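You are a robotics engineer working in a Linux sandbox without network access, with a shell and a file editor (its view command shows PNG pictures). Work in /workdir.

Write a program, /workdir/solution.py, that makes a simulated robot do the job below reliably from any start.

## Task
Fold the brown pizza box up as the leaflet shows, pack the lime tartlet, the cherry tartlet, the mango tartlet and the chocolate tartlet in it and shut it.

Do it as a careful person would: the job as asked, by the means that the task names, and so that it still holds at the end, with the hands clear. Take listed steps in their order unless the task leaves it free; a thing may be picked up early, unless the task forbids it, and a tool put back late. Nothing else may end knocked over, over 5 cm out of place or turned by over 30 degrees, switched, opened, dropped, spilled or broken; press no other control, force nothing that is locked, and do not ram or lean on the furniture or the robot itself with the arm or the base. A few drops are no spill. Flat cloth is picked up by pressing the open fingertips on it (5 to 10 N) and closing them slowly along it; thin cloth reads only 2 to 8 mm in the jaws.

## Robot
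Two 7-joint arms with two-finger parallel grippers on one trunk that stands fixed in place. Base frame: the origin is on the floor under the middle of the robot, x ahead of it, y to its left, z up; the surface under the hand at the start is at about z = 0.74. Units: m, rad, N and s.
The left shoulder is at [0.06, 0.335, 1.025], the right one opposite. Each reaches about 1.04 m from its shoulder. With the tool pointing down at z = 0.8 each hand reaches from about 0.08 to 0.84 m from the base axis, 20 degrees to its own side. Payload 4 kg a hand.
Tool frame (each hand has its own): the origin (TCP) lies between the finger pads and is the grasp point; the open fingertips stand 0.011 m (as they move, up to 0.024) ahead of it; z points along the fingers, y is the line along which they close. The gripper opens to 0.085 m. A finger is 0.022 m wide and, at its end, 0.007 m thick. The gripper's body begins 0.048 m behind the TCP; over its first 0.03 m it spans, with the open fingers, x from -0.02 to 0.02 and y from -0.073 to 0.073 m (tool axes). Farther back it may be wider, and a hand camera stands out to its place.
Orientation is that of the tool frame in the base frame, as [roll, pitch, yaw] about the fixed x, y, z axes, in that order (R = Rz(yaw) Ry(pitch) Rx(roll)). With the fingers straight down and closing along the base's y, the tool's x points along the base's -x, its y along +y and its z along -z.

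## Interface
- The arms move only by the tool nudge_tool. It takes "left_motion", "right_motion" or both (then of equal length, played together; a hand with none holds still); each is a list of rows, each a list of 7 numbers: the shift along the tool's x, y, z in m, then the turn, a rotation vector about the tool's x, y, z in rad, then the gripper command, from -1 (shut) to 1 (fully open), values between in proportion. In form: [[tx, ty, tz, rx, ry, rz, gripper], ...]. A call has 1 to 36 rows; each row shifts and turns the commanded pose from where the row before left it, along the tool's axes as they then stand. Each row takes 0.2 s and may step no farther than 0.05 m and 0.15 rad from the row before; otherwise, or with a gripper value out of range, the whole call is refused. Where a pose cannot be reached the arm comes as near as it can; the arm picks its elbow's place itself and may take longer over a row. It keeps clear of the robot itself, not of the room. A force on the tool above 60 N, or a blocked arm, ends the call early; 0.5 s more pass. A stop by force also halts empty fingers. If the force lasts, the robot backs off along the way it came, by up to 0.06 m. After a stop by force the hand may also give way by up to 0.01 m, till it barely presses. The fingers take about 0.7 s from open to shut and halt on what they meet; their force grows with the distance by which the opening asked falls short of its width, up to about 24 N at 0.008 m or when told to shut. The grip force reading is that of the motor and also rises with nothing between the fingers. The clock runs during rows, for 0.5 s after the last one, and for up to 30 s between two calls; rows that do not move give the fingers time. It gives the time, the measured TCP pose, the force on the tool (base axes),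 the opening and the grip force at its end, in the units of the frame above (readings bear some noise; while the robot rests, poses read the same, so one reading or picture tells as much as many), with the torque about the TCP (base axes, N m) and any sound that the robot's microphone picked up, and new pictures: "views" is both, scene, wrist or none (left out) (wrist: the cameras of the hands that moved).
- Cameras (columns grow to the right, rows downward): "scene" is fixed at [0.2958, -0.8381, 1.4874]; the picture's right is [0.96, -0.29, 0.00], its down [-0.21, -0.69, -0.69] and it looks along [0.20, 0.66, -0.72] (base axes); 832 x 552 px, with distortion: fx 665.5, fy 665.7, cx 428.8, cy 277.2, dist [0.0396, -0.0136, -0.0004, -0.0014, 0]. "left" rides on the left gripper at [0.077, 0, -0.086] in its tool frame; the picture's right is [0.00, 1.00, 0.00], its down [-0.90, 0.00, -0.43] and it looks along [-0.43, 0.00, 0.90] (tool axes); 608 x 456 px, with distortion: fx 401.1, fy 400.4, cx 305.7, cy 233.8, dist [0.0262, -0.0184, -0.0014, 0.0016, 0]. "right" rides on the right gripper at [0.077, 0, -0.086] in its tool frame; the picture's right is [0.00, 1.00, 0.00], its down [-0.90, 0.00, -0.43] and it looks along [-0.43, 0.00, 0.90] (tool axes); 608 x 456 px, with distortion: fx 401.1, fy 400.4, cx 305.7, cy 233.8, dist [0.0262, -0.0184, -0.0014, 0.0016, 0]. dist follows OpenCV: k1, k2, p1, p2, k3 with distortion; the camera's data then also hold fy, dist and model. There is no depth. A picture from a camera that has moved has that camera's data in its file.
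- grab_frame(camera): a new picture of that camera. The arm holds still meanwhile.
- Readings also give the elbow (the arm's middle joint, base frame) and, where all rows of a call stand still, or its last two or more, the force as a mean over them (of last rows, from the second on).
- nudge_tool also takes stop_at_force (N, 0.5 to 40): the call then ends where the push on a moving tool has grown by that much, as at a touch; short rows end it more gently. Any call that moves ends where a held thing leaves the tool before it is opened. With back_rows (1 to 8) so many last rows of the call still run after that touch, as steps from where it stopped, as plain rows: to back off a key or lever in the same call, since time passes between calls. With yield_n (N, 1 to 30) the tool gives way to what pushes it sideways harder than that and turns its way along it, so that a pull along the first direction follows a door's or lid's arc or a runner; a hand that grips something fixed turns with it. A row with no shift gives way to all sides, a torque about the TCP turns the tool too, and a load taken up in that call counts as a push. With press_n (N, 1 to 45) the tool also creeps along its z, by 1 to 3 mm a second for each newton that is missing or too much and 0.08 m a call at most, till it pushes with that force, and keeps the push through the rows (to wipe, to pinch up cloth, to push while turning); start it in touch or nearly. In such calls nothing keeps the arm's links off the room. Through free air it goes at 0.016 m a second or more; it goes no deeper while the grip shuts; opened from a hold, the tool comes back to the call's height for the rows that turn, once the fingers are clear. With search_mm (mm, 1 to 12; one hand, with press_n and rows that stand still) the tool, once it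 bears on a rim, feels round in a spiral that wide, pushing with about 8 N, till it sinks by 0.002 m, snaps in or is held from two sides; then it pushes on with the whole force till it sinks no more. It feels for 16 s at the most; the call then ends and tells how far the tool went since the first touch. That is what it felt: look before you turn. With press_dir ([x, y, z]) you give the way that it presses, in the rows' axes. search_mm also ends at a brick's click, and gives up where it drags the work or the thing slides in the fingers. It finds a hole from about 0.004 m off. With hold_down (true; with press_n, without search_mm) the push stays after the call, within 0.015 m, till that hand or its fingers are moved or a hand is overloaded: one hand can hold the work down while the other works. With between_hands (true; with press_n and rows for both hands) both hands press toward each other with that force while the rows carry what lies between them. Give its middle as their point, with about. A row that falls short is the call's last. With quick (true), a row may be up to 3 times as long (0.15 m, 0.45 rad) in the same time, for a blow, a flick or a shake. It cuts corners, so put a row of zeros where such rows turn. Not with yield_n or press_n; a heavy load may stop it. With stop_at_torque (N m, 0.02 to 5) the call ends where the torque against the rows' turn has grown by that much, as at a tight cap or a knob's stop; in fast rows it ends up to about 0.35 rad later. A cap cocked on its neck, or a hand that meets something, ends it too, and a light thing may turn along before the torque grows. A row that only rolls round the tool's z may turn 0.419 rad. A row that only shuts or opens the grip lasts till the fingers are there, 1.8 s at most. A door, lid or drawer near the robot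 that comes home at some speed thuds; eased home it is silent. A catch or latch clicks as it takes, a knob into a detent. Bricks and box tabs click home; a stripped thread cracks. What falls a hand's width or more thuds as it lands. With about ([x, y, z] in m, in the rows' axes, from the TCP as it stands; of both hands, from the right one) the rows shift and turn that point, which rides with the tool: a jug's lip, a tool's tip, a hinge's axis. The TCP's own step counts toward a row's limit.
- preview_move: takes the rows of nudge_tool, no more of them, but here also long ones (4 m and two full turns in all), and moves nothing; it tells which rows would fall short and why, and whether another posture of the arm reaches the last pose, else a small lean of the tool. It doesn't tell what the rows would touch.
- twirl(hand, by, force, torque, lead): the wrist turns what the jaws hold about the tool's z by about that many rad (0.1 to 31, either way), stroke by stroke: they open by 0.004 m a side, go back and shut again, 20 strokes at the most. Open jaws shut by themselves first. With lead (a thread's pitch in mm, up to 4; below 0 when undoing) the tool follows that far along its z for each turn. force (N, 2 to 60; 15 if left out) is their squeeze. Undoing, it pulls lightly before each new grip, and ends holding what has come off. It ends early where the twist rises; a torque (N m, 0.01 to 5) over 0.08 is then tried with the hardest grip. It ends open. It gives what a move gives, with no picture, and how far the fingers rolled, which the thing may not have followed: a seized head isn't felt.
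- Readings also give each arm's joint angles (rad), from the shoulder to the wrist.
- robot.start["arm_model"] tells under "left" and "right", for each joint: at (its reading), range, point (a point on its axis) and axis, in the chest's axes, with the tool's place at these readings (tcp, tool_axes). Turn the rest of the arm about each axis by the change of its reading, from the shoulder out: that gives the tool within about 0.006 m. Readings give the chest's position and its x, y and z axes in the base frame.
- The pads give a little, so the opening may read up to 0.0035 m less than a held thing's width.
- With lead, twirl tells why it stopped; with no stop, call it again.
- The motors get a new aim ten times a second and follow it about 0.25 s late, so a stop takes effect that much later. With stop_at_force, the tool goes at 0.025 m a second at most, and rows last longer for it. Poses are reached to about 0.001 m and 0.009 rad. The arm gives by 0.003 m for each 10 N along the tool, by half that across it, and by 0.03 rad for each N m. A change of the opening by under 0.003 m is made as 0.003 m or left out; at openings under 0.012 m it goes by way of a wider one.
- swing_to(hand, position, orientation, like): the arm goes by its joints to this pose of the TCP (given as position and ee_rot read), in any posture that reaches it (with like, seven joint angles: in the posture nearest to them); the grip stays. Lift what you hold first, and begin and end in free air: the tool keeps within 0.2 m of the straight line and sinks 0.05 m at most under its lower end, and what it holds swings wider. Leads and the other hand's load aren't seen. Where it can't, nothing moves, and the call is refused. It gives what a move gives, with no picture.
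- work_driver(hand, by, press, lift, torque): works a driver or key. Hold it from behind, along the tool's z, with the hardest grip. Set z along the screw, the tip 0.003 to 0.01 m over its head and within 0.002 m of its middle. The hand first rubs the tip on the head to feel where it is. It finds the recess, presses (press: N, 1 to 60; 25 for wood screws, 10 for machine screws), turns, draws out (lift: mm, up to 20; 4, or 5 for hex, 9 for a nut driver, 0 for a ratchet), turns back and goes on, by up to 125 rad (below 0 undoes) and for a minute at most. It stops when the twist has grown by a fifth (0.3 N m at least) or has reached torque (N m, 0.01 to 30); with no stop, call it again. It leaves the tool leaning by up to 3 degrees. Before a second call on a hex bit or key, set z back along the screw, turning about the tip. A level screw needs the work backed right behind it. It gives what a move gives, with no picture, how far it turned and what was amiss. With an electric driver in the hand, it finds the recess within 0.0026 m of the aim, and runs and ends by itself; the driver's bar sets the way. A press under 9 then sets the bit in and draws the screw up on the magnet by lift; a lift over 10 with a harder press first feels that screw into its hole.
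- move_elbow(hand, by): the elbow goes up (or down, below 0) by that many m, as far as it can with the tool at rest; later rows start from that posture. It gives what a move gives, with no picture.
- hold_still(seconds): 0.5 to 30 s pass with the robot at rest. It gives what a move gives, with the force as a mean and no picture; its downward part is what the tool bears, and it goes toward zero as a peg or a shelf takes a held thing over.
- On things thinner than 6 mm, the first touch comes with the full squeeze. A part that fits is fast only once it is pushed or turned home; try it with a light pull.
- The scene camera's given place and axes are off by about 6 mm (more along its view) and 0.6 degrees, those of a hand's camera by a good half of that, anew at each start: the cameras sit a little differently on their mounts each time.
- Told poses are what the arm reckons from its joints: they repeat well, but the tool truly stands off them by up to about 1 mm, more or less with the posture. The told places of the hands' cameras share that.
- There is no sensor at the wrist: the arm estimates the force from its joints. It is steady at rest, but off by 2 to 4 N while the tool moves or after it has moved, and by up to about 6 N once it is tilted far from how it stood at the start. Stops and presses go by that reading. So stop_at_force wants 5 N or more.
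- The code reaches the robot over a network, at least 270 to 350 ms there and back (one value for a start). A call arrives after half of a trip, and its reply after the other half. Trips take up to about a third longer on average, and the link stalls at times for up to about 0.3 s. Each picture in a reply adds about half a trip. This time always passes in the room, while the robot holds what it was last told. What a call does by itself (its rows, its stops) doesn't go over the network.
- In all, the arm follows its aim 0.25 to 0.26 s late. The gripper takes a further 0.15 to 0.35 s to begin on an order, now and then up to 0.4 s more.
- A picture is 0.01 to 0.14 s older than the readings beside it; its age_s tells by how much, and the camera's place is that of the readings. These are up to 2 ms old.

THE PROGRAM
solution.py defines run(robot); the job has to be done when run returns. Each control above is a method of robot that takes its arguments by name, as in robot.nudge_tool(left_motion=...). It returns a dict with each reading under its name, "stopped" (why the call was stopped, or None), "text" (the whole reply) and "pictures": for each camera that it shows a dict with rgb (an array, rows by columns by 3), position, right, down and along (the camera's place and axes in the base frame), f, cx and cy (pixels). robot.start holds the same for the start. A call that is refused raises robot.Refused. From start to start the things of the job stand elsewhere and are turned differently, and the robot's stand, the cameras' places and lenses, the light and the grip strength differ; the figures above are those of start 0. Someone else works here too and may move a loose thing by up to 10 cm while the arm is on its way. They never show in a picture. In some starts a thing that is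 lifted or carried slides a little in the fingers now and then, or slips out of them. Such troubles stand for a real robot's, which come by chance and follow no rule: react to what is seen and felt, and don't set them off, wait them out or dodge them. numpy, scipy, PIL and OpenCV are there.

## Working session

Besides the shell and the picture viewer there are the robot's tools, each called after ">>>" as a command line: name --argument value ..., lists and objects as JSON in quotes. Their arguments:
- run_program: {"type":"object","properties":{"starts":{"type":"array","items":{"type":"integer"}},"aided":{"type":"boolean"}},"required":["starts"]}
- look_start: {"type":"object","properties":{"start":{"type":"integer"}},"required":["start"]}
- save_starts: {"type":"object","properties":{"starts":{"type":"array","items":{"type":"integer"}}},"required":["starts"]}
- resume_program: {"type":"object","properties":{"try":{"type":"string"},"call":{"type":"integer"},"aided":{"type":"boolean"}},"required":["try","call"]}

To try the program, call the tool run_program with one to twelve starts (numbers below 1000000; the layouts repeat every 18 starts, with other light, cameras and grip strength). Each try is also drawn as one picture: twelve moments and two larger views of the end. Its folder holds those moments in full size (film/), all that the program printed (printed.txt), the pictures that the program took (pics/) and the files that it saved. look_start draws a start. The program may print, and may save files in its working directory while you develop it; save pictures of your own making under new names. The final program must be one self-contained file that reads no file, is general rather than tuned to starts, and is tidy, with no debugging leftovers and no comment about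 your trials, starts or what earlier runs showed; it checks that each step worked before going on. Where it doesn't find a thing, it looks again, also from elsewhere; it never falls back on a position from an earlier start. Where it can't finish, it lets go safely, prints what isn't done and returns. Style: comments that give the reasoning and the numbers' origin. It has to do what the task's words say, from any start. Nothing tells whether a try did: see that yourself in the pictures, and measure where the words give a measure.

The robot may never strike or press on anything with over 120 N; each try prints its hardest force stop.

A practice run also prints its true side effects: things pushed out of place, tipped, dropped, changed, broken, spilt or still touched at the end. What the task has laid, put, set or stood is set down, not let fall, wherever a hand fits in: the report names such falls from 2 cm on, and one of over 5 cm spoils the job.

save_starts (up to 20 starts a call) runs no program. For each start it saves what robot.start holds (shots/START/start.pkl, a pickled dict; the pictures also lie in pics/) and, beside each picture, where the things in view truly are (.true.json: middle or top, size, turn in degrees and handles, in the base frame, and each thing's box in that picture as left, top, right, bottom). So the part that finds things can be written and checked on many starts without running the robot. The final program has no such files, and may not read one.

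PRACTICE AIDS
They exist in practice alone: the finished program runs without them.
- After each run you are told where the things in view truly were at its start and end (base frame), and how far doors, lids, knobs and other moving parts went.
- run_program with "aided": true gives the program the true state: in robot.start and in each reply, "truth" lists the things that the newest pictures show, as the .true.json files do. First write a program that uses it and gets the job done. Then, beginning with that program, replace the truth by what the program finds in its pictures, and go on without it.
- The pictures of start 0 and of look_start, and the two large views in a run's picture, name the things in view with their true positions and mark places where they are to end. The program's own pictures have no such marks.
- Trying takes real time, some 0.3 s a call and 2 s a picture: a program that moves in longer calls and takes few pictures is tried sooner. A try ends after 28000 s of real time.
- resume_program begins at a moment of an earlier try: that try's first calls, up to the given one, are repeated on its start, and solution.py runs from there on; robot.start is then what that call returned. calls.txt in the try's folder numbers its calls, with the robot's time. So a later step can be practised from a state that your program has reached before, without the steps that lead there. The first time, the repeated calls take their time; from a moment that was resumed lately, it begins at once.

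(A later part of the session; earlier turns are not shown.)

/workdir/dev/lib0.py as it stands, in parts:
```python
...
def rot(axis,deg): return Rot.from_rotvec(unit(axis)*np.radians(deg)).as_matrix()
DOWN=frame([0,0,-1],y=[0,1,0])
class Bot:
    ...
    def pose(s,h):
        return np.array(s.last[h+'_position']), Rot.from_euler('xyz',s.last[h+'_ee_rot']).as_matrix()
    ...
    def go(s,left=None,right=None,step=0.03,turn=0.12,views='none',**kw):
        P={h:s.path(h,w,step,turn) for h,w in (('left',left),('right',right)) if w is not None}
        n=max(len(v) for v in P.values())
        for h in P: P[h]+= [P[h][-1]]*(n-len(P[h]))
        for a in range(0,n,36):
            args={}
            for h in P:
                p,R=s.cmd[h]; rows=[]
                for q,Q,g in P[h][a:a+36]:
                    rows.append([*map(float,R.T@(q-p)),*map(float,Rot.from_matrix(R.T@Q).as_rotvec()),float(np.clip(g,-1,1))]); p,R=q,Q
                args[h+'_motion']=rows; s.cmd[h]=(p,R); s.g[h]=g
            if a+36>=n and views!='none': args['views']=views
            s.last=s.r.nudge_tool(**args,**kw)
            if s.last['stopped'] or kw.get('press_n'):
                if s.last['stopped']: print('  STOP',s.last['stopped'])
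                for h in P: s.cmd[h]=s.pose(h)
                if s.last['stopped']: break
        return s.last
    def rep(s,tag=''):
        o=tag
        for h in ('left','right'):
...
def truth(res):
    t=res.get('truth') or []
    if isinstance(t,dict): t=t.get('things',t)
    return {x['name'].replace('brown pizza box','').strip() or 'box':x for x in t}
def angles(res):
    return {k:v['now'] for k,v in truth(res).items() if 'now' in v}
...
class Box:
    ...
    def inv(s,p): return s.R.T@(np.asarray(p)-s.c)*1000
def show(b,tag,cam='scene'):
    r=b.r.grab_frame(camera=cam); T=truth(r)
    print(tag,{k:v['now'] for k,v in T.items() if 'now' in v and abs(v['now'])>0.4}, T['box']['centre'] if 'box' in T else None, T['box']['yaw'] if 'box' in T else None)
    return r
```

View /tmp/c.png

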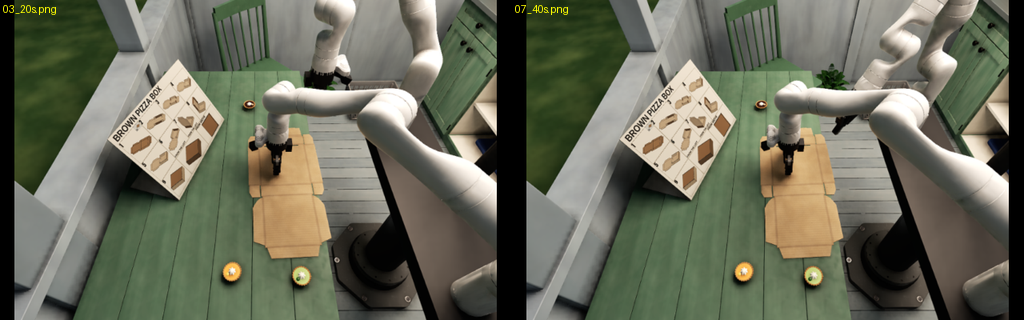

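```bash
cd /workdir/dev; python3 - <<'EOF'
s=open('lib0.py').read()
s=s.replace("""            s.last=s.r.nudge_tool(**args,**kw)
""","""            s.last=s.r.nudge_tool(**args,**kw)
            for ln in s.last['text'].split('\\n'):
                if 'out of reach' in ln or 'sound' in ln or 'heard' in ln or 'clear of' in ln:
                    print('  !!',ln[:230])
                    for h in P:
                        if ln.startswith(h+' hand out'): s.cmd[h]=s.pose(h)
""")
s=s.replace("print('  STOP',s.last['stopped'])","print('  STOP',s.last['stopped'][:70])")
open('lib0.py','w').write(s)
EOF
cat > e4.py <<'EOF'
def run(robot):
    b=Bot(robot); B=Box(truth(robot.start)); TIP=24
    RH=B.R@rot([0,0,1],-180)@DOWN
    def rep(tag):
        p=B.inv(b.pose('left')[0]); c=B.inv(b.cmd['left'][0]); F=B.R.T@np.array(b.last['left_ft_force'])
        print(tag,np.round(p,1),np.round(p-c,1),np.round(F,1), 'R',np.round(B.inv(b.pose('right')[0]),1))
    r=b.go(right=[(B(45,-100,220),B.R@rot([0,0,1],-90)@DOWN),(B(0,50,120),RH),(B(0,50,11+10),)],left=[(B(-150,300,250),DOWN,0.0)])
    r=b.go(right=[(B(0,50,12.7-10),)],step=0.002); b.rep('down')
    B.c[0]=0.425+0.085; B.R=np.eye(3); B.ex,B.ey,B.ez=np.eye(3); RH=rot([0,0,1],180)@DOWN
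    b.go(right=[(B(0,50,12.7-10),RH)],step=0.005,turn=0.02); b.rep('dragged')
    b.go(right=[(B(0,50,30),),(B(10,-10,30),),(B(10,-10,12.7-10),)],step=0.005)
    B=Box(truth(show(b,'dragged')))
    R=rot(B.ey,-45)@B.R@rot([0,0,1],90)@DOWN
    s=1 if R[2,1]>0 else -1
    hook=R@np.array([0,s*7,24-1])/1000
    def P(a,r=38): 
        t=np.radians(a); return B(-91.4-r*np.cos(t)-1.3*np.sin(t),40,1.3+r*np.sin(t)-1.3*np.cos(t))-hook
    b.go(left=[(B(-160,40,60)-hook,R),(B(-150,40,-10)-hook,),(P(-12),)]); rep('under')
    for a in [5,15,30,45,60]:
        b.go(left=[(P(x),) for x in np.linspace(-12,a,10)]+[(None,)]*2); rep(f'a{a}'); show(b,' held')
        b.go(left=[(P(x),) for x in np.linspace(a,-12,6)]); show(b,' free')
EOF
cat lib0.py e4.py > ../solution.py
```

```text
(no output)
```

>>> run_program --starts '[6]' --aided true

```text
start 6: the program ran to its end; ended at 56 s after 26 calls; force stops 0; side effects: none; picture: runs/012_start6/film.png
truly, at the start (base frame, m): brown pizza box middle [0.609, -0.133, 0.741], turned 5.0 degrees; lime tartlet middle [0.512, 0.276, 0.755], turned 56.0 degrees; brown pizza box inside top [0.609, -0.131, 0.743], turned 5.0 degrees; cherry tartlet middle [0.546, -0.415, 0.755], turned -139.0 degrees; mango tartlet middle [0.709, 0.263, 0.755], turned 47.0 degrees; chocolate tartlet middle [0.675, -0.465, 0.755], turned -177.0 degrees; brown pizza box left front ear middle [0.508, -0.263, 0.741], turned to 0.0 degrees (shut 90.0, open 0.0); brown pizza box inner wall middle [0.625, -0.3, 0.741], turned to 0.0 degrees (shut 90.0, open 0.0); brown pizza box wall top middle [0.623, -0.276, 0.741], turned to 0.0 degrees (shut 90.0, open 0.0); brown pizza box front wall middle [0.62, -0.251, 0.741], turned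 to -0.0 degrees (shut 90.0, open 0.0); brown pizza box left side middle [0.497, -0.144, 0.741], turned to 0.0 degrees (shut 90.0, open 0.0); brown pizza box right front ear middle [0.733, -0.242, 0.741], turned to 0.0 degrees (shut 90.0, open 0.0); brown pizza box left lid wing middle [0.484, 0.091, 0.741], turned to 0.0 degrees (shut 90.0, open 0.0); brown pizza box lid middle [0.588, 0.097, 0.741], turned to 0.0 degrees (shut 90.0, open 0.0); brown pizza box lid flap middle [0.578, 0.205, 0.741], turned to 0.0 degrees (shut 90.0, open 0.0); brown pizza box right side middle [0.722, -0.122, 0.741], turned to 0.0 degrees (shut 90.0, open 0.0)
truly, at the end (base frame, m): brown pizza box middle [0.536, -0.132, 0.741], turned 3.0 degrees; lime tartlet middle [0.512, 0.276, 0.755], turned 56.0 degrees; brown pizza box inside top [0.536, -0.131, 0.743], turned 3.0 degrees; cherry tartlet middle [0.546, -0.415, 0.755], turned -139.0 degrees; mango tartlet middle [0.709, 0.263, 0.755], turned 47.0 degrees; chocolate tartlet middle [0.675, -0.465, 0.755], turned -177.0 degrees; brown pizza box left side middle [0.423, -0.139, 0.742], turned to 0.3 degrees (shut 90.0, open 0.0); brown pizza box back wall middle [0.529, -0.014, 0.741], turned to 0.0 degrees (shut 90.0, open 0.0); brown pizza box left back ear middle [0.416, -0.022, 0.742], turned to 0.2 degrees (shut 90.0, open 0.0); brown pizza box right side middle [0.649, -0.126, 0.742], turned to 0.3 degrees (shut 90.0, open 0.0); brown pizza box right back ear middle [0.642, -0.008, 0.742], turned to 0.2 degrees (shut 90.0, open 0.0); brown pizza box left front ear middle [0.431, -0.259, 0.742], turned to -0.0 degrees (shut 90.0, open 0.0); brown pizza box front wall middle [0.543, -0.25, 0.742], turned to 0.0 degrees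 (shut 90.0, open 0.0); brown pizza box lid middle [0.522, 0.099, 0.741], turned to -0.0 degrees (shut 90.0, open 0.0); brown pizza box wall top middle [0.545, -0.275, 0.742], turned to -0.0 degrees (shut 90.0, open 0.0); brown pizza box left lid wing middle [0.419, 0.095, 0.742], turned to 0.0 degrees (shut 90.0, open 0.0)
truly, parts that move: brown pizza box left front ear turns from 90 (shut) to 0 (open) degrees: 0 at the start, 0 to 0 on the way, -0 at the end; brown pizza box inner wall turns from 90 (shut) to 0 (open) degrees: 0 at the start, 0 to 0 on the way, 0 at the end; brown pizza box wall top turns from 90 (shut) to 0 (open) degrees: 0 at the start, 0 to 0 on the way, -0 at the end; brown pizza box front wall turns from 90 (shut) to 0 (open) degrees: -0 at the start, -0 to -0 on the way, 0 at the end; brown pizza box left side turns from 90 (shut) to 0 (open) degrees: 0 at the start, 0 to 0.3 on the way, 0.3 at the end; brown pizza box right front ear turns from 90 (shut) to 0 (open) degrees: 0 at the start, 0 to 0 on the way, -0 at the end; brown pizza box left lid wing turns from 90 (shut) to 0 (open) degrees: 0 at the start, 0 to 0 on the way, 0 at the end; brown pizza box lid turns from 90 (shut) to 0 (open) degrees: 0 at the start, 0 to 0 on the way, -0 at the end
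down | l p[0.4326 0.1525 0.991 ] e[-0.8 -0.3  1. ] a0.1 F[0.9, -1.0, 0.2] gap0.0 | r p[ 0.6046 -0.0823  0.7535] e[-0.   0.9 10.8] a0.3 F[-4.3, -4.0, 16.1] gap0.0856
dragged | l p[0.4328 0.1525 0.9909] e[-0.6 -0.3  0.9] a0.2 F[1.1, -0.9, -0.1] gap0.0 | r p[ 0.5142 -0.082   0.7501] e[4.2 1.  7.4] a0.4 F[5.1, -2.3, 9.0] gap0.088
  STOP stopped in row 4 (right hand): the held thing left the tool; the comma
dragged {} [0.531, -0.133, 0.741] 3.0
under [-149.7   41.1    3.2] [-0.1  1.1 -0.2] [ 0.7  1.7 -0.1] R [-18.4  51.1  22.6]
a5 [-150.9   40.8   15.1] [-0.3  0.8  0.5] [ 1.3 -0.1 -1.2] R [-18.4  51.1  22.5]
 held {} [0.536, -0.132, 0.742] 3.0
 free {} [0.536, -0.132, 0.742] 3.0
a15 [-150.2   40.5   21.9] [-0.5  0.5  0.7] [ 1.2  2.6 -1.8] R [-18.4  51.1  22.5]
 held {} [0.536, -0.132, 0.742] 3.0
 free {} [0.536, -0.132, 0.741] 3.0
a30 [-146.2   40.    30.7] [-0.   0.   0.2] [1.2 1.2 0.1] R [-18.4  51.1  22.5]
 held {} [0.536, -0.132, 0.741] 3.0
 free {} [0.536, -0.132, 0.741] 3.0
a45 [-140.7   40.2   39.8] [-0.3  0.2  1.2] [ 1.2  2.  -1.1] R [-18.4  51.1  22.5]
 held {} [0.536, -0.132, 0.741] 3.0
 free {} [0.536, -0.132, 0.741] 3.0
a60 [-132.9   40.2   45.4] [-0.1  0.2  0.5] [ 1.2  2.1 -2. ] R [-18.4  51.1  22.5]
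 held {} [0.536, -0.132, 0.741] 3.0
 free {} [0.536, -0.132, 0.741] 3.0
```

```bash
cd /workdir/dev; cat > e4.py <<'EOF'
def run(robot):
    b=Bot(robot); B=Box(truth(robot.start)); TIP=24
    RH=B.R@rot([0,0,1],-180)@DOWN
    def rep(tag):
        p=B.inv(b.pose('left')[0]); c=B.inv(b.cmd['left'][0]); F=B.R.T@np.array(b.last['left_ft_force'])
        print(tag,np.round(p,1),np.round(p-c,1),np.round(F,1), 'R',np.round(B.inv(b.pose('right')[0]),1))
    r=b.go(right=[(B(45,-100,220),B.R@rot([0,0,1],-90)@DOWN,0.0),(B(0,70,120),RH),(B(0,70,36),)],left=[(B(-150,300,250),DOWN,0.0)])
    r=b.go(right=[(B(0,70,26.5-5),)],step=0.002); b.rep('down')
    b.go(right=[(B(-50,70,26.5-5),)],step=0.005); b.rep('dragged'); show(b,'')
    b.go(right=[(B(-100,70,26.5-5),)],step=0.02); b.rep('dragged');
    b.go(right=[(B(-100,70,40),)],step=0.02);
    B=Box(truth(show(b,'dragged')))
    b.go(right=[(B(10,-10,40),),(B(10,-10,26.5-8),)],step=0.005)
    R=rot(B.ey,-45)@B.R@rot([0,0,1],90)@DOWN
    s=1 if R[2,1]>0 else -1
    hook=R@np.array([0,s*7,24-1])/1000
    def P(a,r=38): 
        t=np.radians(a); return B(-91.4-r*np.cos(t)-1.3*np.sin(t),40,1.3+r*np.sin(t)-1.3*np.cos(t))-hook
    b.go(left=[(B(-160,40,60)-hook,R),(B(-150,40,-10)-hook,),(P(-12),)]); rep('under')
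    for a in [5,15,30,45,60]:
        b.go(left=[(P(x),) for x in np.linspace(-12,a,10)]+[(None,)]*2); rep(f'a{a}'); show(b,' held')
        b.go(left=[(P(x),) for x in np.linspace(a,-12,6)]); show(b,' free')
EOF
cat lib0.py e4.py > ../solution.py
```

```text
(no output)
```

>>> run_program --starts '[6]' --aided true

```text
start 6: the program ran to its end; ended at 60 s after 29 calls; force stops 0; side effects: pie box is still touched; picture: runs/013_start6/film.png
truly, at the start (base frame, m): brown pizza box middle [0.609, -0.133, 0.741], turned 5.0 degrees; lime tartlet middle [0.512, 0.276, 0.755], turned 56.0 degrees; brown pizza box inside top [0.609, -0.131, 0.743], turned 5.0 degrees; cherry tartlet middle [0.546, -0.415, 0.755], turned -139.0 degrees; mango tartlet middle [0.709, 0.263, 0.755], turned 47.0 degrees; chocolate tartlet middle [0.675, -0.465, 0.755], turned -177.0 degrees; brown pizza box left front ear middle [0.508, -0.263, 0.741], turned to 0.0 degrees (shut 90.0, open 0.0); brown pizza box inner wall middle [0.625, -0.3, 0.741], turned to 0.0 degrees (shut 90.0, open 0.0); brown pizza box wall top middle [0.623, -0.276, 0.741], turned to 0.0 degrees (shut 90.0, open 0.0); brown pizza box front wall middle [0.62, -0.251, 0.741], turned to -0.0 degrees (shut 90.0, open 0.0); brown pizza box left side middle [0.497, -0.144, 0.741], turned to 0.0 degrees (shut 90.0, open 0.0); brown pizza box right front ear middle [0.733, -0.242, 0.741], turned to 0.0 degrees (shut 90.0, open 0.0); brown pizza box left lid wing middle [0.484, 0.091, 0.741], turned to 0.0 degrees (shut 90.0, open 0.0); brown pizza box lid middle [0.588, 0.097, 0.741], turned to 0.0 degrees (shut 90.0, open 0.0); brown pizza box lid flap middle [0.578, 0.205,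 0.741], turned to 0.0 degrees (shut 90.0, open 0.0); brown pizza box right side middle [0.722, -0.122, 0.741], turned to 0.0 degrees (shut 90.0, open 0.0)
truly, at the end (base frame, m): brown pizza box middle [0.552, -0.136, 0.741], turned 5.0 degrees; lime tartlet middle [0.512, 0.276, 0.755], turned 56.0 degrees; brown pizza box inside top [0.552, -0.134, 0.743], turned 5.0 degrees; mango tartlet middle [0.709, 0.263, 0.755], turned 47.0 degrees; chocolate tartlet middle [0.675, -0.465, 0.755], turned -177.0 degrees; brown pizza box left side middle [0.44, -0.145, 0.743], turned to 4.4 degrees (shut 90.0, open 0.0); brown pizza box left back ear middle [0.431, -0.028, 0.743], turned to 0.1 degrees (shut 90.0, open 0.0); brown pizza box right side middle [0.665, -0.127, 0.742], turned to 1.0 degrees (shut 90.0, open 0.0); brown pizza box front wall middle [0.562, -0.254, 0.742], turned to 0.1 degrees (shut 90.0, open 0.0); brown pizza box back wall middle [0.543, -0.018, 0.742], turned to 0.2 degrees (shut 90.0, open 0.0); brown pizza box right front ear middle [0.675, -0.247, 0.742], turned to 0.0 degrees (shut 90.0, open 0.0); brown pizza box inner wall middle [0.566, -0.303, 0.742], turned to -0.0 degrees (shut 90.0, open 0.0); brown pizza box left front ear middle [0.45, -0.265, 0.743], turned to 0.2 degrees (shut 90.0, open 0.0); brown pizza box right back ear middle [0.656, -0.01, 0.742], turned to 0.2 degrees (shut 90.0, open 0.0); brown pizza box left lid wing middle [0.43, 0.089, 0.742], turned to 0.0 degrees (shut 90.0, open 0.0); brown pizza box lid middle [0.534, 0.095, 0.742], turned to -0.2 degrees (shut 90.0, open 0.0)
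truly, parts that move: brown pizza box left front ear turns from 90 (shut) to 0 (open) degrees: 0 at the start, 0 to 0.2 on the way, 0.2 at the end; brown pizza box inner wall turns from 90 (shut) to 0 (open) degrees: 0 at the start, 0 to 0 on the way, -0 at the end; brown pizza box wall top turns from 90 (shut) to 0 (open) degrees: 0 at the start, 0 to 0 on the way, -0 at the end; brown pizza box front wall turns from 90 (shut) to 0 (open) degrees: -0 at the start, -0 to 0.2 on the way, 0.1 at the end; brown pizza box left side turns from 90 (shut) to 0 (open) degrees: 0 at the start, -0.1 to 19.5 on the way, 4.4 at the end; brown pizza box right front ear turns from 90 (shut) to 0 (open) degrees: 0 at the start, 0 to 0 on the way, 0 at the end; brown pizza box left lid wing turns from 90 (shut) to 0 (open) degrees: 0 at the start, 0 to 0 on the way, 0 at the end; brown pizza box lid turns from 90 (shut) to 0 (open) degrees: 0 at the start, -0.2 to 0 on the way, -0.2 at the end
down | l p[0.4328 0.1525 0.9909] e[-0.6 -0.3  0.9] a0.1 F[0.3, -1.0, -0.4] gap0.0 | r p[ 0.603  -0.0631  0.7669] e[0.1 0.2 5.4] a0.2 F[-1.3, -1.6, 7.8] gap0.0
dragged | l p[0.4329 0.1525 0.9908] e[-0.5 -0.3  0.8] a0.2 F[0.5, -0.9, -0.4] gap0.0 | r p[ 0.5567 -0.0673  0.7666] e[3.6 0.3 5.1] a0.5 F[3.5, -0.8, 8.3] gap0.0
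 {} [0.579, -0.135, 0.741] 5.0
dragged | l p[0.4329 0.1525 0.9908] e[-0.5 -0.3  0.8] a0.2 F[0.6, -0.7, -0.6] gap0.0 | r p[ 0.5067 -0.0708  0.7668] e[3.4 1.2 5.3] a0.5 F[3.3, -0.7, 7.0] gap0.0
dragged {} [0.548, -0.137, 0.741] 5.0
under [-151.2   40.1    2.8] [-1.7  0.1 -0.6] [-0.8  0.7  0.1] R [12.9 -8.1 26.5]
a5 [-150.7   40.    14.4] [-0.1 -0.  -0.2] [ 1.5  0.7 -2.8] R [13.1 -8.  26.5]
 held {'left side': 4.9} [0.55, -0.136, 0.741] 5.0
 free {} [0.55, -0.136, 0.741] 5.0
a15 [-150.3   40.5   20.1] [-0.7  0.5 -1.1] [-0.2  2.5 -5.9] R [13.2 -8.  26.6]
 held {'left side': 11.1} [0.55, -0.136, 0.742] 5.0
 free {} [0.55, -0.136, 0.741] 5.0
a30 [-147.4   40.3   29.6] [-1.3  0.3 -0.9] [-2.8  2.1 -7.1] R [13.8 -8.  28. ]
 held {'left side': 19.5, 'right side': 1.0} [0.551, -0.136, 0.743] 5.0
 free {'left side': 4.2, 'right side': 1.0} [0.551, -0.136, 0.741] 5.0
a45 [-141.    39.8   39.1] [-0.6 -0.2  0.5] [ 0.9  1.1 -1.3] R [13.6 -7.8 26.6]
 held {'left side': 6.4, 'right side': 1.0} [0.551, -0.136, 0.741] 5.0
 free {'left side': 4.6, 'right side': 1.0} [0.551, -0.136, 0.741] 5.0
a60 [-133.    40.1   46.1] [-0.3  0.1  1.2] [ 0.1  1.5 -1.4] R [13.6 -7.9 26.6]
 held {'left side': 4.4, 'right side': 1.0} [0.552, -0.136, 0.741] 5.0
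 free {'left side': 4.4, 'right side': 1.0} [0.552, -0.136, 0.741] 5.0
```

```bash
cd /workdir/dev
cat > e5.py <<'EOF'
def run(robot):
    b=Bot(robot)
    p0=np.array([0.42,-0.47,0.74])
    b.go(right=[(p0+[0,0,0.2],DOWN,0.0)])
    for name,ax,R0,w in [('narrow',[1,0,0],rot([0,0,1],-90)@DOWN,11),('broad',[1,0,0],DOWN,7)]:
        b.go(right=[(p0+[0,0,0.07],R0)])
        for t in [0,8,20,35,50]:
            R=rot(ax,t)@R0; th=np.radians(t); h=24*np.cos(th)+w*np.sin(th)
            b.go(right=[(p0+[0,0,(h+8)/1000],R)])
            b.go(right=[(p0+[0,0,(h-2.5)/1000],R),(None,),(None,)],step=0.003)
            p,Q=b.pose('right'); print(name,t,'h meas %.2f box %.2f'%((p[2]-0.74)*1000,h),'tilt %.2f'%np.degrees(np.arccos(-Q[2,2])),b.last['right_ft_force'])
            b.go(right=[(p0+[0,0,0.04],R)])
    b.go(right=[(p0+[0,0,0.07],DOWN)])
    for g in [0.085,0.07,0.055,0.04,0.025,0.012,0.006]:
        b.go(right=[(p0+[0,0,0.04],DOWN,g)]+[(None,)]*4)
        h=24-13.7*(g/0.085)**2.2
        b.go(right=[(p0+[0,0,(h+3)/1000],),(p0+[0,0,(h-3)/1000],),(None,),(None,)],step=0.003)
        print('gap',g,b.last['right_finger_gap'],'h %.2f'%((b.pose('right')[0][2]-0.74)*1000),b.last['right_ft_force'])
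        b.go(right=[(p0+[0,0,0.04],)])
EOF
cat lib0.py e5.py > ../solution.py
```

```text
(no output)
```

>>> run_program --starts '[1]'

```text
start 1: the program ran to its end; ended at 101 s after 55 calls; force stops 0; side effects: none; picture: runs/014_start1/film.png
truly, at the start (base frame, m): brown pizza box middle [0.507, -0.097, 0.741], turned 6.0 degrees; lime tartlet middle [0.431, 0.328, 0.755], turned 153.0 degrees; brown pizza box inside top [0.507, -0.095, 0.743], turned 6.0 degrees; cherry tartlet middle [0.34, -0.35, 0.755], turned 63.0 degrees; mango tartlet middle [0.617, 0.35, 0.755], turned -73.0 degrees; chocolate tartlet middle [0.653, -0.421, 0.755], turned 80.0 degrees; brown pizza box front wall middle [0.52, -0.215, 0.741], turned to -0.0 degrees (shut 90.0, open 0.0); brown pizza box wall top middle [0.522, -0.239, 0.741], turned to 0.0 degrees (shut 90.0, open 0.0); brown pizza box inner wall middle [0.525, -0.264, 0.741], turned to 0.0 degrees (shut 90.0, open 0.0); brown pizza box left front ear middle [0.407, -0.228, 0.741], turned to -0.0 degrees (shut 90.0, open 0.0); brown pizza box right front ear middle [0.632, -0.205, 0.741], turned to -0.0 degrees (shut 90.0, open 0.0); brown pizza box left side middle [0.395, -0.109, 0.741], turned to 0.0 degrees (shut 90.0, open 0.0); brown pizza box right side middle [0.62, -0.085, 0.741], turned to 0.0 degrees (shut 90.0, open 0.0); brown pizza box lid middle [0.483, 0.133, 0.741], turned to 0.0 degrees (shut 90.0, open 0.0); brown pizza box left lid wing middle [0.38, 0.125, 0.741], turned to 0.0 degrees (shut 90.0, open 0.0); brown pizza box lid flap middle [0.472, 0.241, 0.741], turned to 0.0 degrees (shut 90.0, open 0.0)
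truly, at the end (base frame, m): brown pizza box middle [0.507, -0.097, 0.741], turned 6.0 degrees; lime tartlet middle [0.431, 0.328, 0.755], turned 153.0 degrees; brown pizza box inside top [0.507, -0.095, 0.743], turned 6.0 degrees; mango tartlet middle [0.617, 0.35, 0.755], turned -73.0 degrees; chocolate tartlet middle [0.653, -0.421, 0.755], turned 80.0 degrees; brown pizza box left front ear middle [0.407, -0.228, 0.741], turned to -0.0 degrees (shut 90.0, open 0.0); brown pizza box front wall middle [0.52, -0.215, 0.741], turned to -0.0 degrees (shut 90.0, open 0.0); brown pizza box lid middle [0.483, 0.133, 0.741], turned to 0.0 degrees (shut 90.0, open 0.0); brown pizza box left lid wing middle [0.38, 0.125, 0.741], turned to 0.0 degrees (shut 90.0, open 0.0); brown pizza box lid flap middle [0.472, 0.241, 0.741], turned to 0.0 degrees (shut 90.0, open 0.0); brown pizza box right front ear middle [0.632, -0.205, 0.741], turned to -0.0 degrees (shut 90.0, open 0.0); brown pizza box back wall middle [0.495, 0.021, 0.741], turned to -0.0 degrees (shut 90.0, open 0.0); brown pizza box left back ear middle [0.383, 0.008, 0.741], turned to 0.0 degrees (shut 90.0, open 0.0); brown pizza box right lid wing middle [0.586, 0.147, 0.741], turned to 0.0 degrees (shut 90.0, open 0.0); brown pizza box left side middle [0.395, -0.109, 0.741], turned to 0.0 degrees (shut 90.0, open 0.0); brown pizza box right back ear middle [0.607, 0.032, 0.741], turned to 0.0 degrees (shut 90.0, open 0.0)
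truly, parts that move: brown pizza box front wall turns from 90 (shut) to 0 (open) degrees: -0 at the start, -0 to -0 on the way, -0 at the end; brown pizza box wall top turns from 90 (shut) to 0 (open) degrees: 0 at the start, 0 to 0 on the way, 0 at the end; brown pizza box inner wall turns from 90 (shut) to 0 (open) degrees: 0 at the start, 0 to 0 on the way, 0 at the end; brown pizza box left front ear turns from 90 (shut) to 0 (open) degrees: -0 at the start, -0 to -0 on the way, -0 at the end; brown pizza box right front ear turns from 90 (shut) to 0 (open) degrees: -0 at the start, -0 to -0 on the way, -0 at the end; brown pizza box left side turns from 90 (shut) to 0 (open) degrees: 0 at the start, 0 to 0 on the way, 0 at the end; brown pizza box right side turns from 90 (shut) to 0 (open) degrees: 0 at the start, 0 to 0 on the way, 0 at the end; brown pizza box lid turns from 90 (shut) to 0 (open) degrees: 0 at the start, 0 to 0 on the way, 0 at the end
narrow 0 h meas 23.80 box 24.00 tilt 0.21 [0.1, -1.6, 6.7]
narrow 8 h meas 25.10 box 25.30 tilt 7.91 [-0.5, 0.5, 6.8]
narrow 20 h meas 26.20 box 26.31 tilt 19.71 [-1.2, 0.7, 8.8]
narrow 35 h meas 25.90 box 25.97 tilt 35.01 [-1.3, -0.2, 7.3]
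narrow 50 h meas 23.80 box 23.85 tilt 50.19 [-0.1, -0.4, 7.1]
broad 0 h meas 23.70 box 24.00 tilt 0.24 [-2.8, -1.0, 7.9]
broad 8 h meas 24.10 box 24.74 tilt 7.88 [-1.2, -2.0, 5.0]
broad 20 h meas 23.90 box 24.95 tilt 20.09 [0.1, -0.2, 3.5]
broad 35 h meas 22.20 box 23.67 tilt 34.87 [-0.8, -0.5, 4.2]
broad 50 h meas 19.60 box 20.79 tilt 49.94 [0.8, 1.3, 5.1]
gap 0.085 0.0855 h 10.70 [-2.9, -0.7, 9.7]
gap 0.07 0.0709 h 15.80 [-2.4, -0.9, 10.0]
gap 0.055 0.0556 h 19.80 [-2.4, -0.2, 9.3]
gap 0.04 0.0404 h 22.30 [-1.3, 0.1, 8.9]
gap 0.025 0.0252 h 23.80 [-2.3, -0.8, 9.4]
gap 0.012 0.012 h 24.40 [-0.9, 1.7, 9.4]
gap 0.006 0.0064 h 24.20 [-1.7, -0.1, 6.9]
```

```bash
cd /workdir/dev
cat > e6.py <<'EOF'
def run(robot):
    b=Bot(robot); B=Box(truth(robot.start)); TIP=23.8
    RL=B.R@rot([0,0,1],180)@DOWN; RR=B.R@DOWN
    def rep(tag):
        p=B.inv(b.pose('right')[0]); c=B.inv(b.cmd['right'][0]); F=B.R.T@np.array(b.last['right_ft_force'])
        print(tag,np.round(p,1),np.round(p-c,1),np.round(F,1), 'L',np.round(B.inv(b.pose('left')[0]),1))
    r=b.go(left=[(B(10,100,220),B.R@rot([0,0,1],90)@DOWN,0.0),(B(0,0,120),RL),(B(0,0,36),)],right=[(B(-152,0,120),RR,0.0),(B(-152,0,TIP+8),)])
    r=b.go(left=[(B(0,0,26.3-18),)],right=[(B(-152,0,TIP-0.3),)],step=0.003); b.rep('down')
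    x=-131
    b.go(right=[(B(x,0,TIP-0.3),),(None,),(None,)],step=0.003); rep('pushed')
    b.go(right=[(B(x+43.3*(1-np.cos(t)),0,TIP+43.3*np.sin(t)),) for t in np.radians([5,10,15,20,25])]); rep('lifted'); show(b,'')
    b.go(right=[(B(-170,0,TIP+30),)],step=0.01); B=Box(truth(show(b,'released')))
    # ear, pushed on its outer edge
    b.go(left=[(B(0,0,36),),(B(20,-70,36),),(B(20,-70,26.3-12),)],right=[(B(-160,-125,TIP+30),),(B(-152,-125,TIP-0.3),)],step=0.01)
    x=-137
    b.go(right=[(B(x,-125,TIP-0.3),),(None,),(None,)],step=0.003); rep('pushed')
    b.go(right=[(B(x,-93.3-32*np.cos(t),TIP+32*np.sin(t)),) for t in np.radians([5,10,15,20,25,30,40])]); rep('lifted'); show(b,'')
    b.go(right=[(B(-170,-125,TIP+30),)],step=0.01); B=Box(truth(show(b,'released')))
    # inner wall, pushed on its end
    b.go(left=[(B(20,-70,36),),(B(0,-20,36),),(B(0,-20,26.3-14),)],right=[(B(-160,-125,TIP+60),),(B(0,-210,TIP+60),B.R@rot([0,0,1],-90)@DOWN),(B(0,-207,TIP+5),)],step=0.015)
    y=-191
    b.go(right=[(B(0,-207,TIP-0.3),),(B(0,y,TIP-0.3),),(None,),(None,)],step=0.003); rep('pushed')
    b.go(right=[(B(0,y+91*(1-np.cos(t)),TIP+91*np.sin(t)),) for t in np.radians([3,6,9,12,15,20])]); rep('lifted'); show(b,'')
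    b.go(right=[(B(0,-230,TIP+50),)],step=0.01); show(b,'released')
EOF
cat lib0.py e6.py > ../solution.py
```

```text
(no output)
```

>>> run_program --starts '[1]' --aided true

```text
start 1: the program ran to its end; ended at 41 s after 19 calls; force stops 0; side effects: pie box is still touched; picture: runs/015_start1/film.png
truly, at the start (base frame, m): brown pizza box middle [0.507, -0.097, 0.741], turned 6.0 degrees; lime tartlet middle [0.431, 0.328, 0.755], turned 153.0 degrees; brown pizza box inside top [0.507, -0.095, 0.743], turned 6.0 degrees; cherry tartlet middle [0.34, -0.35, 0.755], turned 63.0 degrees; mango tartlet middle [0.617, 0.35, 0.755], turned -73.0 degrees; chocolate tartlet middle [0.653, -0.421, 0.755], turned 80.0 degrees; brown pizza box front wall middle [0.52, -0.215, 0.741], turned to -0.0 degrees (shut 90.0, open 0.0); brown pizza box wall top middle [0.522, -0.239, 0.741], turned to 0.0 degrees (shut 90.0, open 0.0); brown pizza box inner wall middle [0.525, -0.264, 0.741], turned to 0.0 degrees (shut 90.0, open 0.0); brown pizza box left front ear middle [0.407, -0.228, 0.741], turned to -0.0 degrees (shut 90.0, open 0.0); brown pizza box right front ear middle [0.632, -0.205, 0.741], turned to -0.0 degrees (shut 90.0, open 0.0); brown pizza box left side middle [0.395, -0.109, 0.741], turned to 0.0 degrees (shut 90.0, open 0.0); brown pizza box right side middle [0.62, -0.085, 0.741], turned to 0.0 degrees (shut 90.0, open 0.0); brown pizza box lid middle [0.483, 0.133, 0.741], turned to 0.0 degrees (shut 90.0, open 0.0); brown pizza box left lid wing middle [0.38, 0.125, 0.741], turned to 0.0 degrees (shut 90.0, open 0.0); brown pizza box lid flap middle [0.472, 0.241, 0.741], turned to 0.0 degrees (shut 90.0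, open 0.0)
truly, at the end (base frame, m): brown pizza box middle [0.518, -0.1, 0.741], turned 6.0 degrees; lime tartlet middle [0.431, 0.328, 0.755], turned 153.0 degrees; brown pizza box inside top [0.517, -0.098, 0.743], turned 6.0 degrees; cherry tartlet middle [0.34, -0.35, 0.755], turned 63.0 degrees; mango tartlet middle [0.617, 0.35, 0.755], turned -73.0 degrees; chocolate tartlet middle [0.653, -0.421, 0.755], turned 80.0 degrees; brown pizza box inner wall middle [0.535, -0.267, 0.742], turned to 0.0 degrees (shut 90.0, open 0.0); brown pizza box front wall middle [0.53, -0.218, 0.741], turned to 0.0 degrees (shut 90.0, open 0.0); brown pizza box wall top middle [0.533, -0.243, 0.742], turned to -0.1 degrees (shut 90.0, open 0.0); brown pizza box right side middle [0.63, -0.088, 0.742], turned to 0.1 degrees (shut 90.0, open 0.0); brown pizza box left side middle [0.405, -0.112, 0.742], turned to 1.1 degrees (shut 90.0, open 0.0); brown pizza box back wall middle [0.505, 0.017, 0.741], turned to 0.1 degrees (shut 90.0, open 0.0); brown pizza box right front ear middle [0.643, -0.208, 0.742], turned to 0.0 degrees (shut 90.0, open 0.0); brown pizza box left front ear middle [0.418, -0.232, 0.742], turned to 0.0 degrees (shut 90.0, open 0.0); brown pizza box right back ear middle [0.617, 0.029, 0.742], turned to 0.1 degrees (shut 90.0, open 0.0); brown pizza box left back ear middle [0.393, 0.005, 0.742], turned to 0.2 degrees (shut 90.0, open 0.0)
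truly, parts that move: brown pizza box front wall turns from 90 (shut) to 0 (open) degrees: -0 at the start, -0 to -0 on the way, 0 at the end; brown pizza box wall top turns from 90 (shut) to 0 (open) degrees: 0 at the start, -0.1 to 0 on the way, -0.1 at the end; brown pizza box inner wall turns from 90 (shut) to 0 (open) degrees: 0 at the start, 0 to 0 on the way, 0 at the end; brown pizza box left front ear turns from 90 (shut) to 0 (open) degrees: -0 at the start, -0.1 to -0 on the way, 0 at the end; brown pizza box right front ear turns from 90 (shut) to 0 (open) degrees: -0 at the start, -0 to -0 on the way, 0 at the end; brown pizza box left side turns from 90 (shut) to 0 (open) degrees: 0 at the start, 0 to 1.1 on the way, 1.1 at the end; brown pizza box right side turns from 90 (shut) to 0 (open) degrees: 0 at the start, 0 to 0.1 on the way, 0.1 at the end; brown pizza box lid turns from 90 (shut) to 0 (open) degrees: 0 at the start, 0 to 0 on the way, 0 at the end
down | l p[ 0.5073 -0.0968  0.7657] e[ 0.3  0.2 17.4] a0.1 F[-6.4, 9.6, 25.3] gap0.0 | r p[ 0.3554 -0.1128  0.7642] e[-0.4  0.1  0.7] a0.1 F[0.3, -1.4, -0.4] gap0.0
pushed [-139.    -0.5   24.1] [-8.  -0.5  0.6] [-12.9  -1.6   5.8] L [ 4.9 -2.8 26. ]
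lifted [-127.8    0.5   42.7] [-0.8  0.5  0.6] [-1.2 -1.  -1.1] L [ 5.9 -2.9 25.9]
 {'left side': 0.6} [0.515, -0.099, 0.741] 6.0
released {'left side': 0.6} [0.515, -0.099, 0.741] 6.0
pushed [-141.5 -125.    23.8] [-4.5  0.   0.3] [-8.8 -3.   4.5] L [ 22.7 -71.5  26. ]
lifted [-136.7 -117.4   43.9] [ 0.3  0.5 -0.5] [-1.4 -1.2 -0.3] L [ 23.4 -71.5  26. ]
 {'left side': 1.1} [0.517, -0.1, 0.741] 6.0
released {'left side': 1.1} [0.517, -0.1, 0.741] 6.0
pushed [   0.  -197.9   24. ] [ 0.  -6.9  0.5] [ -1.2 -11.4   1.9] L [  0.6 -20.4  26. ]
lifted [  -0.2 -184.9   55.4] [-0.2  0.6  0.5] [-0.1 -1.  -0.4] L [  0.6 -20.4  26. ]
 {'left side': 1.1} [0.517, -0.1, 0.741] 6.0
released {'left side': 1.1} [0.518, -0.1, 0.741] 6.0
```

```bash
cd /workdir/dev; cat > e6.py <<'EOF'
def run(robot):
    b=Bot(robot); B=Box(truth(robot.start)); TIP=23.8
    RL=B.R@rot([0,0,1],180)@DOWN; RR=B.R@DOWN
    def rep(tag):
        p=B.inv(b.pose('right')[0]); c=B.inv(b.cmd['right'][0]); F=B.R.T@np.array(b.last['right_ft_force'])
        print(tag,np.round(p,1),np.round(p-c,1),np.round(F,1), 'L',np.round(B.inv(b.pose('left')[0]),1),np.round(B.R.T@np.array(b.last['left_ft_force']),1))
    r=b.go(left=[(B(10,100,220),B.R@rot([0,0,1],90)@DOWN,0.03),(B(0,0,120),RL),(B(0,0,36),)],right=[(B(-152,0,120),RR,0.0),(B(-152,0,TIP+8),)])
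    r=b.go(left=[(B(0,0,26.3-18),)],right=[(B(-152,0,TIP+0.3),)],step=0.003); rep('down')
    x=-138
    b.go(right=[(B(x,0,TIP+0.3),),(None,),(None,)],step=0.003); rep('pushed')
    for y in [2,4,8,4,0,-4,-8,0]:
        b.go(right=[(B(x,y,TIP+0.3),),(None,),(None,)],step=0.002); rep(f'y{y}')
    for z in np.arange(0.8,5,0.6):
        b.go(right=[(B(x,0,TIP+z),),(None,),(None,)],step=0.002); rep(f'z{z:.1f}'); r=b.r.grab_frame(camera='right'); print('    ',angles(r).get('left side'))
EOF
cat lib0.py e6.py > ../solution.py
```

```text
(no output)
```

>>> run_program --starts '[1]' --aided true

```text
start 1: the program ran to its end; ended at 42 s after 27 calls; force stops 0; side effects: pie box is still touched; picture: runs/016_start1/film.png
truly, at the start (base frame, m): brown pizza box middle [0.507, -0.097, 0.741], turned 6.0 degrees; lime tartlet middle [0.431, 0.328, 0.755], turned 153.0 degrees; brown pizza box inside top [0.507, -0.095, 0.743], turned 6.0 degrees; cherry tartlet middle [0.34, -0.35, 0.755], turned 63.0 degrees; mango tartlet middle [0.617, 0.35, 0.755], turned -73.0 degrees; chocolate tartlet middle [0.653, -0.421, 0.755], turned 80.0 degrees; brown pizza box front wall middle [0.52, -0.215, 0.741], turned to -0.0 degrees (shut 90.0, open 0.0); brown pizza box wall top middle [0.522, -0.239, 0.741], turned to 0.0 degrees (shut 90.0, open 0.0); brown pizza box inner wall middle [0.525, -0.264, 0.741], turned to 0.0 degrees (shut 90.0, open 0.0); brown pizza box left front ear middle [0.407, -0.228, 0.741], turned to -0.0 degrees (shut 90.0, open 0.0); brown pizza box right front ear middle [0.632, -0.205, 0.741], turned to -0.0 degrees (shut 90.0, open 0.0); brown pizza box left side middle [0.395, -0.109, 0.741], turned to 0.0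 degrees (shut 90.0, open 0.0); brown pizza box right side middle [0.62, -0.085, 0.741], turned to 0.0 degrees (shut 90.0, open 0.0); brown pizza box lid middle [0.483, 0.133, 0.741], turned to 0.0 degrees (shut 90.0, open 0.0); brown pizza box left lid wing middle [0.38, 0.125, 0.741], turned to 0.0 degrees (shut 90.0, open 0.0); brown pizza box lid flap middle [0.472, 0.241, 0.741], turned to 0.0 degrees (shut 90.0, open 0.0)
truly, at the end (base frame, m): brown pizza box middle [0.515, -0.097, 0.741], turned 6.0 degrees; lime tartlet middle [0.431, 0.328, 0.755], turned 153.0 degrees; brown pizza box inside top [0.515, -0.096, 0.743], turned 6.0 degrees; cherry tartlet middle [0.34, -0.35, 0.755], turned 63.0 degrees; mango tartlet middle [0.617, 0.35, 0.755], turned -73.0 degrees; chocolate tartlet middle [0.653, -0.421, 0.755], turned 80.0 degrees; brown pizza box left side middle [0.403, -0.11, 0.741], turned to 0.0 degrees (shut 90.0, open 0.0); brown pizza box right side middle [0.628, -0.085, 0.742], turned to 0.1 degrees (shut 90.0, open 0.0); brown pizza box front wall middle [0.528, -0.215, 0.742], turned to 0.1 degrees (shut 90.0, open 0.0); brown pizza box back wall middle [0.502, 0.02, 0.741], turned to 0.0 degrees (shut 90.0, open 0.0); brown pizza box left back ear middle [0.39, 0.007, 0.742], turned to 0.1 degrees (shut 90.0, open 0.0); brown pizza box left front ear middle [0.416, -0.229, 0.742], turned to 0.1 degrees (shut 90.0, open 0.0); brown pizza box wall top middle [0.531, -0.24, 0.742], turned to -0.0 degrees (shut 90.0, open 0.0); brown pizza box right back ear middle [0.615, 0.032, 0.742], turned to 0.1 degrees (shut 90.0, open 0.0); brown pizza box inner wall middle [0.534, -0.264, 0.742], turned to -0.0 degrees (shut 90.0, open 0.0); brown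 pizza box right front ear middle [0.641, -0.205, 0.742], turned to 0.2 degrees (shut 90.0, open 0.0)
truly, parts that move: brown pizza box front wall turns from 90 (shut) to 0 (open) degrees: -0 at the start, -0 to 0.1 on the way, 0.1 at the end; brown pizza box wall top turns from 90 (shut) to 0 (open) degrees: 0 at the start, 0 to 0 on the way, -0 at the end; brown pizza box inner wall turns from 90 (shut) to 0 (open) degrees: 0 at the start, 0 to 0 on the way, -0 at the end; brown pizza box left front ear turns from 90 (shut) to 0 (open) degrees: -0 at the start, -0 to 0.1 on the way, 0.1 at the end; brown pizza box right front ear turns from 90 (shut) to 0 (open) degrees: -0 at the start, -0 to 0.2 on the way, 0.2 at the end; brown pizza box left side turns from 90 (shut) to 0 (open) degrees: 0 at the start, 0 to 0 on the way, 0 at the end; brown pizza box right side turns from 90 (shut) to 0 (open) degrees: 0 at the start, 0 to 0.1 on the way, 0.1 at the end; brown pizza box lid turns from 90 (shut) to 0 (open) degrees: 0 at the start, 0 to 0 on the way, 0 at the end
down [-152.3    0.3   24.1] [-0.3  0.3  0. ] [-0.7 -0.3 -0.1] L [-0.  -0.4 25.2] [-5.2  9.8 25.5]
  STOP stopped in row 7 (left hand): the held thing left the tool; the comman
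pushed [-141.4   -0.5   24. ] [0. 0. 0.] [ 0.6 -0.3  0.7] L [ 3.1 -2.  26.1] [-0.7  1.3 -0.1]
y2 [-137.5    2.    23.9] [ 0.5 -0.  -0.2] [-0.3 -1.2  0.1] L [ 4.1 -2.4 26.3] [ 0.8 -0.9 -0.9]
y4 [-138.1    3.6   23.9] [-0.1 -0.4 -0.2] [ 0.7 -1.3  0.4] L [ 4.  -2.5 26.3] [ 0.5 -0.8 -0.9]
y8 [-137.8    7.6   23.9] [ 0.2 -0.4 -0.2] [-0.7 -0.4  0.7] L [ 4.1 -2.5 26.3] [ 0.5 -1.  -0.8]
y4 [-138.     4.    24.1] [-0. -0.  0.] [-0.  -0.3 -0.4] L [ 4.1 -2.5 26.3] [ 0.3 -0.7 -0.8]
y0 [-137.7   -0.2   24.1] [ 0.3 -0.2  0. ] [0.2 0.5 0. ] L [ 4.  -2.5 26.3] [ 0.2 -0.9 -0.9]
y-4 [-137.9   -4.    23.9] [ 0.1 -0.  -0.2] [ 0.2 -0.2  0. ] L [ 4.1 -2.5 26.3] [ 0.3 -0.7 -0.8]
y-8 [-137.3   -7.8   24. ] [ 0.7  0.2 -0.1] [-0.3  0.   0.8] L [ 4.1 -2.5 26.3] [ 0.4 -0.7 -0.8]
y0 [-137.6    0.1   24. ] [ 0.4  0.1 -0.1] [-0.2 -2.  -1.3] L [ 4.1 -2.5 26.3] [ 0.5 -0.8 -1. ]
z0.8 [-137.7   -0.    24.1] [ 0.3 -0.  -0.5] [-0.1 -2.1 -1.4] L [ 4.1 -2.5 26.3] [ 0.4 -0.8 -1. ]
     0.0
z1.4 [-137.7    0.1   25.2] [0.3 0.1 0. ] [-0.8 -1.8 -1.4] L [ 4.1 -2.5 26.3] [ 0.3 -0.7 -0.9]
     0.0
z2.0 [-137.8    0.1   25.1] [ 0.2  0.1 -0.7] [-0.6 -1.9 -1.3] L [ 4.1 -2.5 26.3] [ 0.4 -0.7 -0.9]
     0.0
z2.6 [-137.7   -0.1   26.2] [ 0.3 -0.1 -0.2] [-0.9 -1.2 -1.4] L [ 4.1 -2.5 26.3] [ 0.4 -0.6 -0.9]
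     0.0
z3.2 [-137.8   -0.1   26.1] [ 0.2 -0.1 -0.9] [-1.  -1.1 -1.3] L [ 4.1 -2.5 26.3] [ 0.3 -0.8 -0.9]
     0.0
z3.8 [-137.7    0.1   26.8] [ 0.3  0.1 -0.8] [-0.8 -1.3 -0.7] L [ 4.1 -2.5 26.3] [ 0.3 -0.7 -0.9]
     0.0
z4.4 [-138.    -0.1   28.1] [ 0.  -0.1 -0.1] [-0.1 -1.4 -0.9] L [ 4.1 -2.5 26.3] [ 0.3 -0.7 -0.9]
     0.0
z5.0 [-138.    -0.1   28. ] [ 0.  -0.1 -0.8] [-0.  -1.4 -0.9] L [ 4.1 -2.5 26.3] [ 0.5 -0.8 -1. ]
     0.0
```

```bash
cd /workdir/dev; sed -i 's/@DOWN,0.03)/@DOWN,0.0)/' e6.py; cat lib0.py e6.py > ../solution.py
```

```text
(no output)
```

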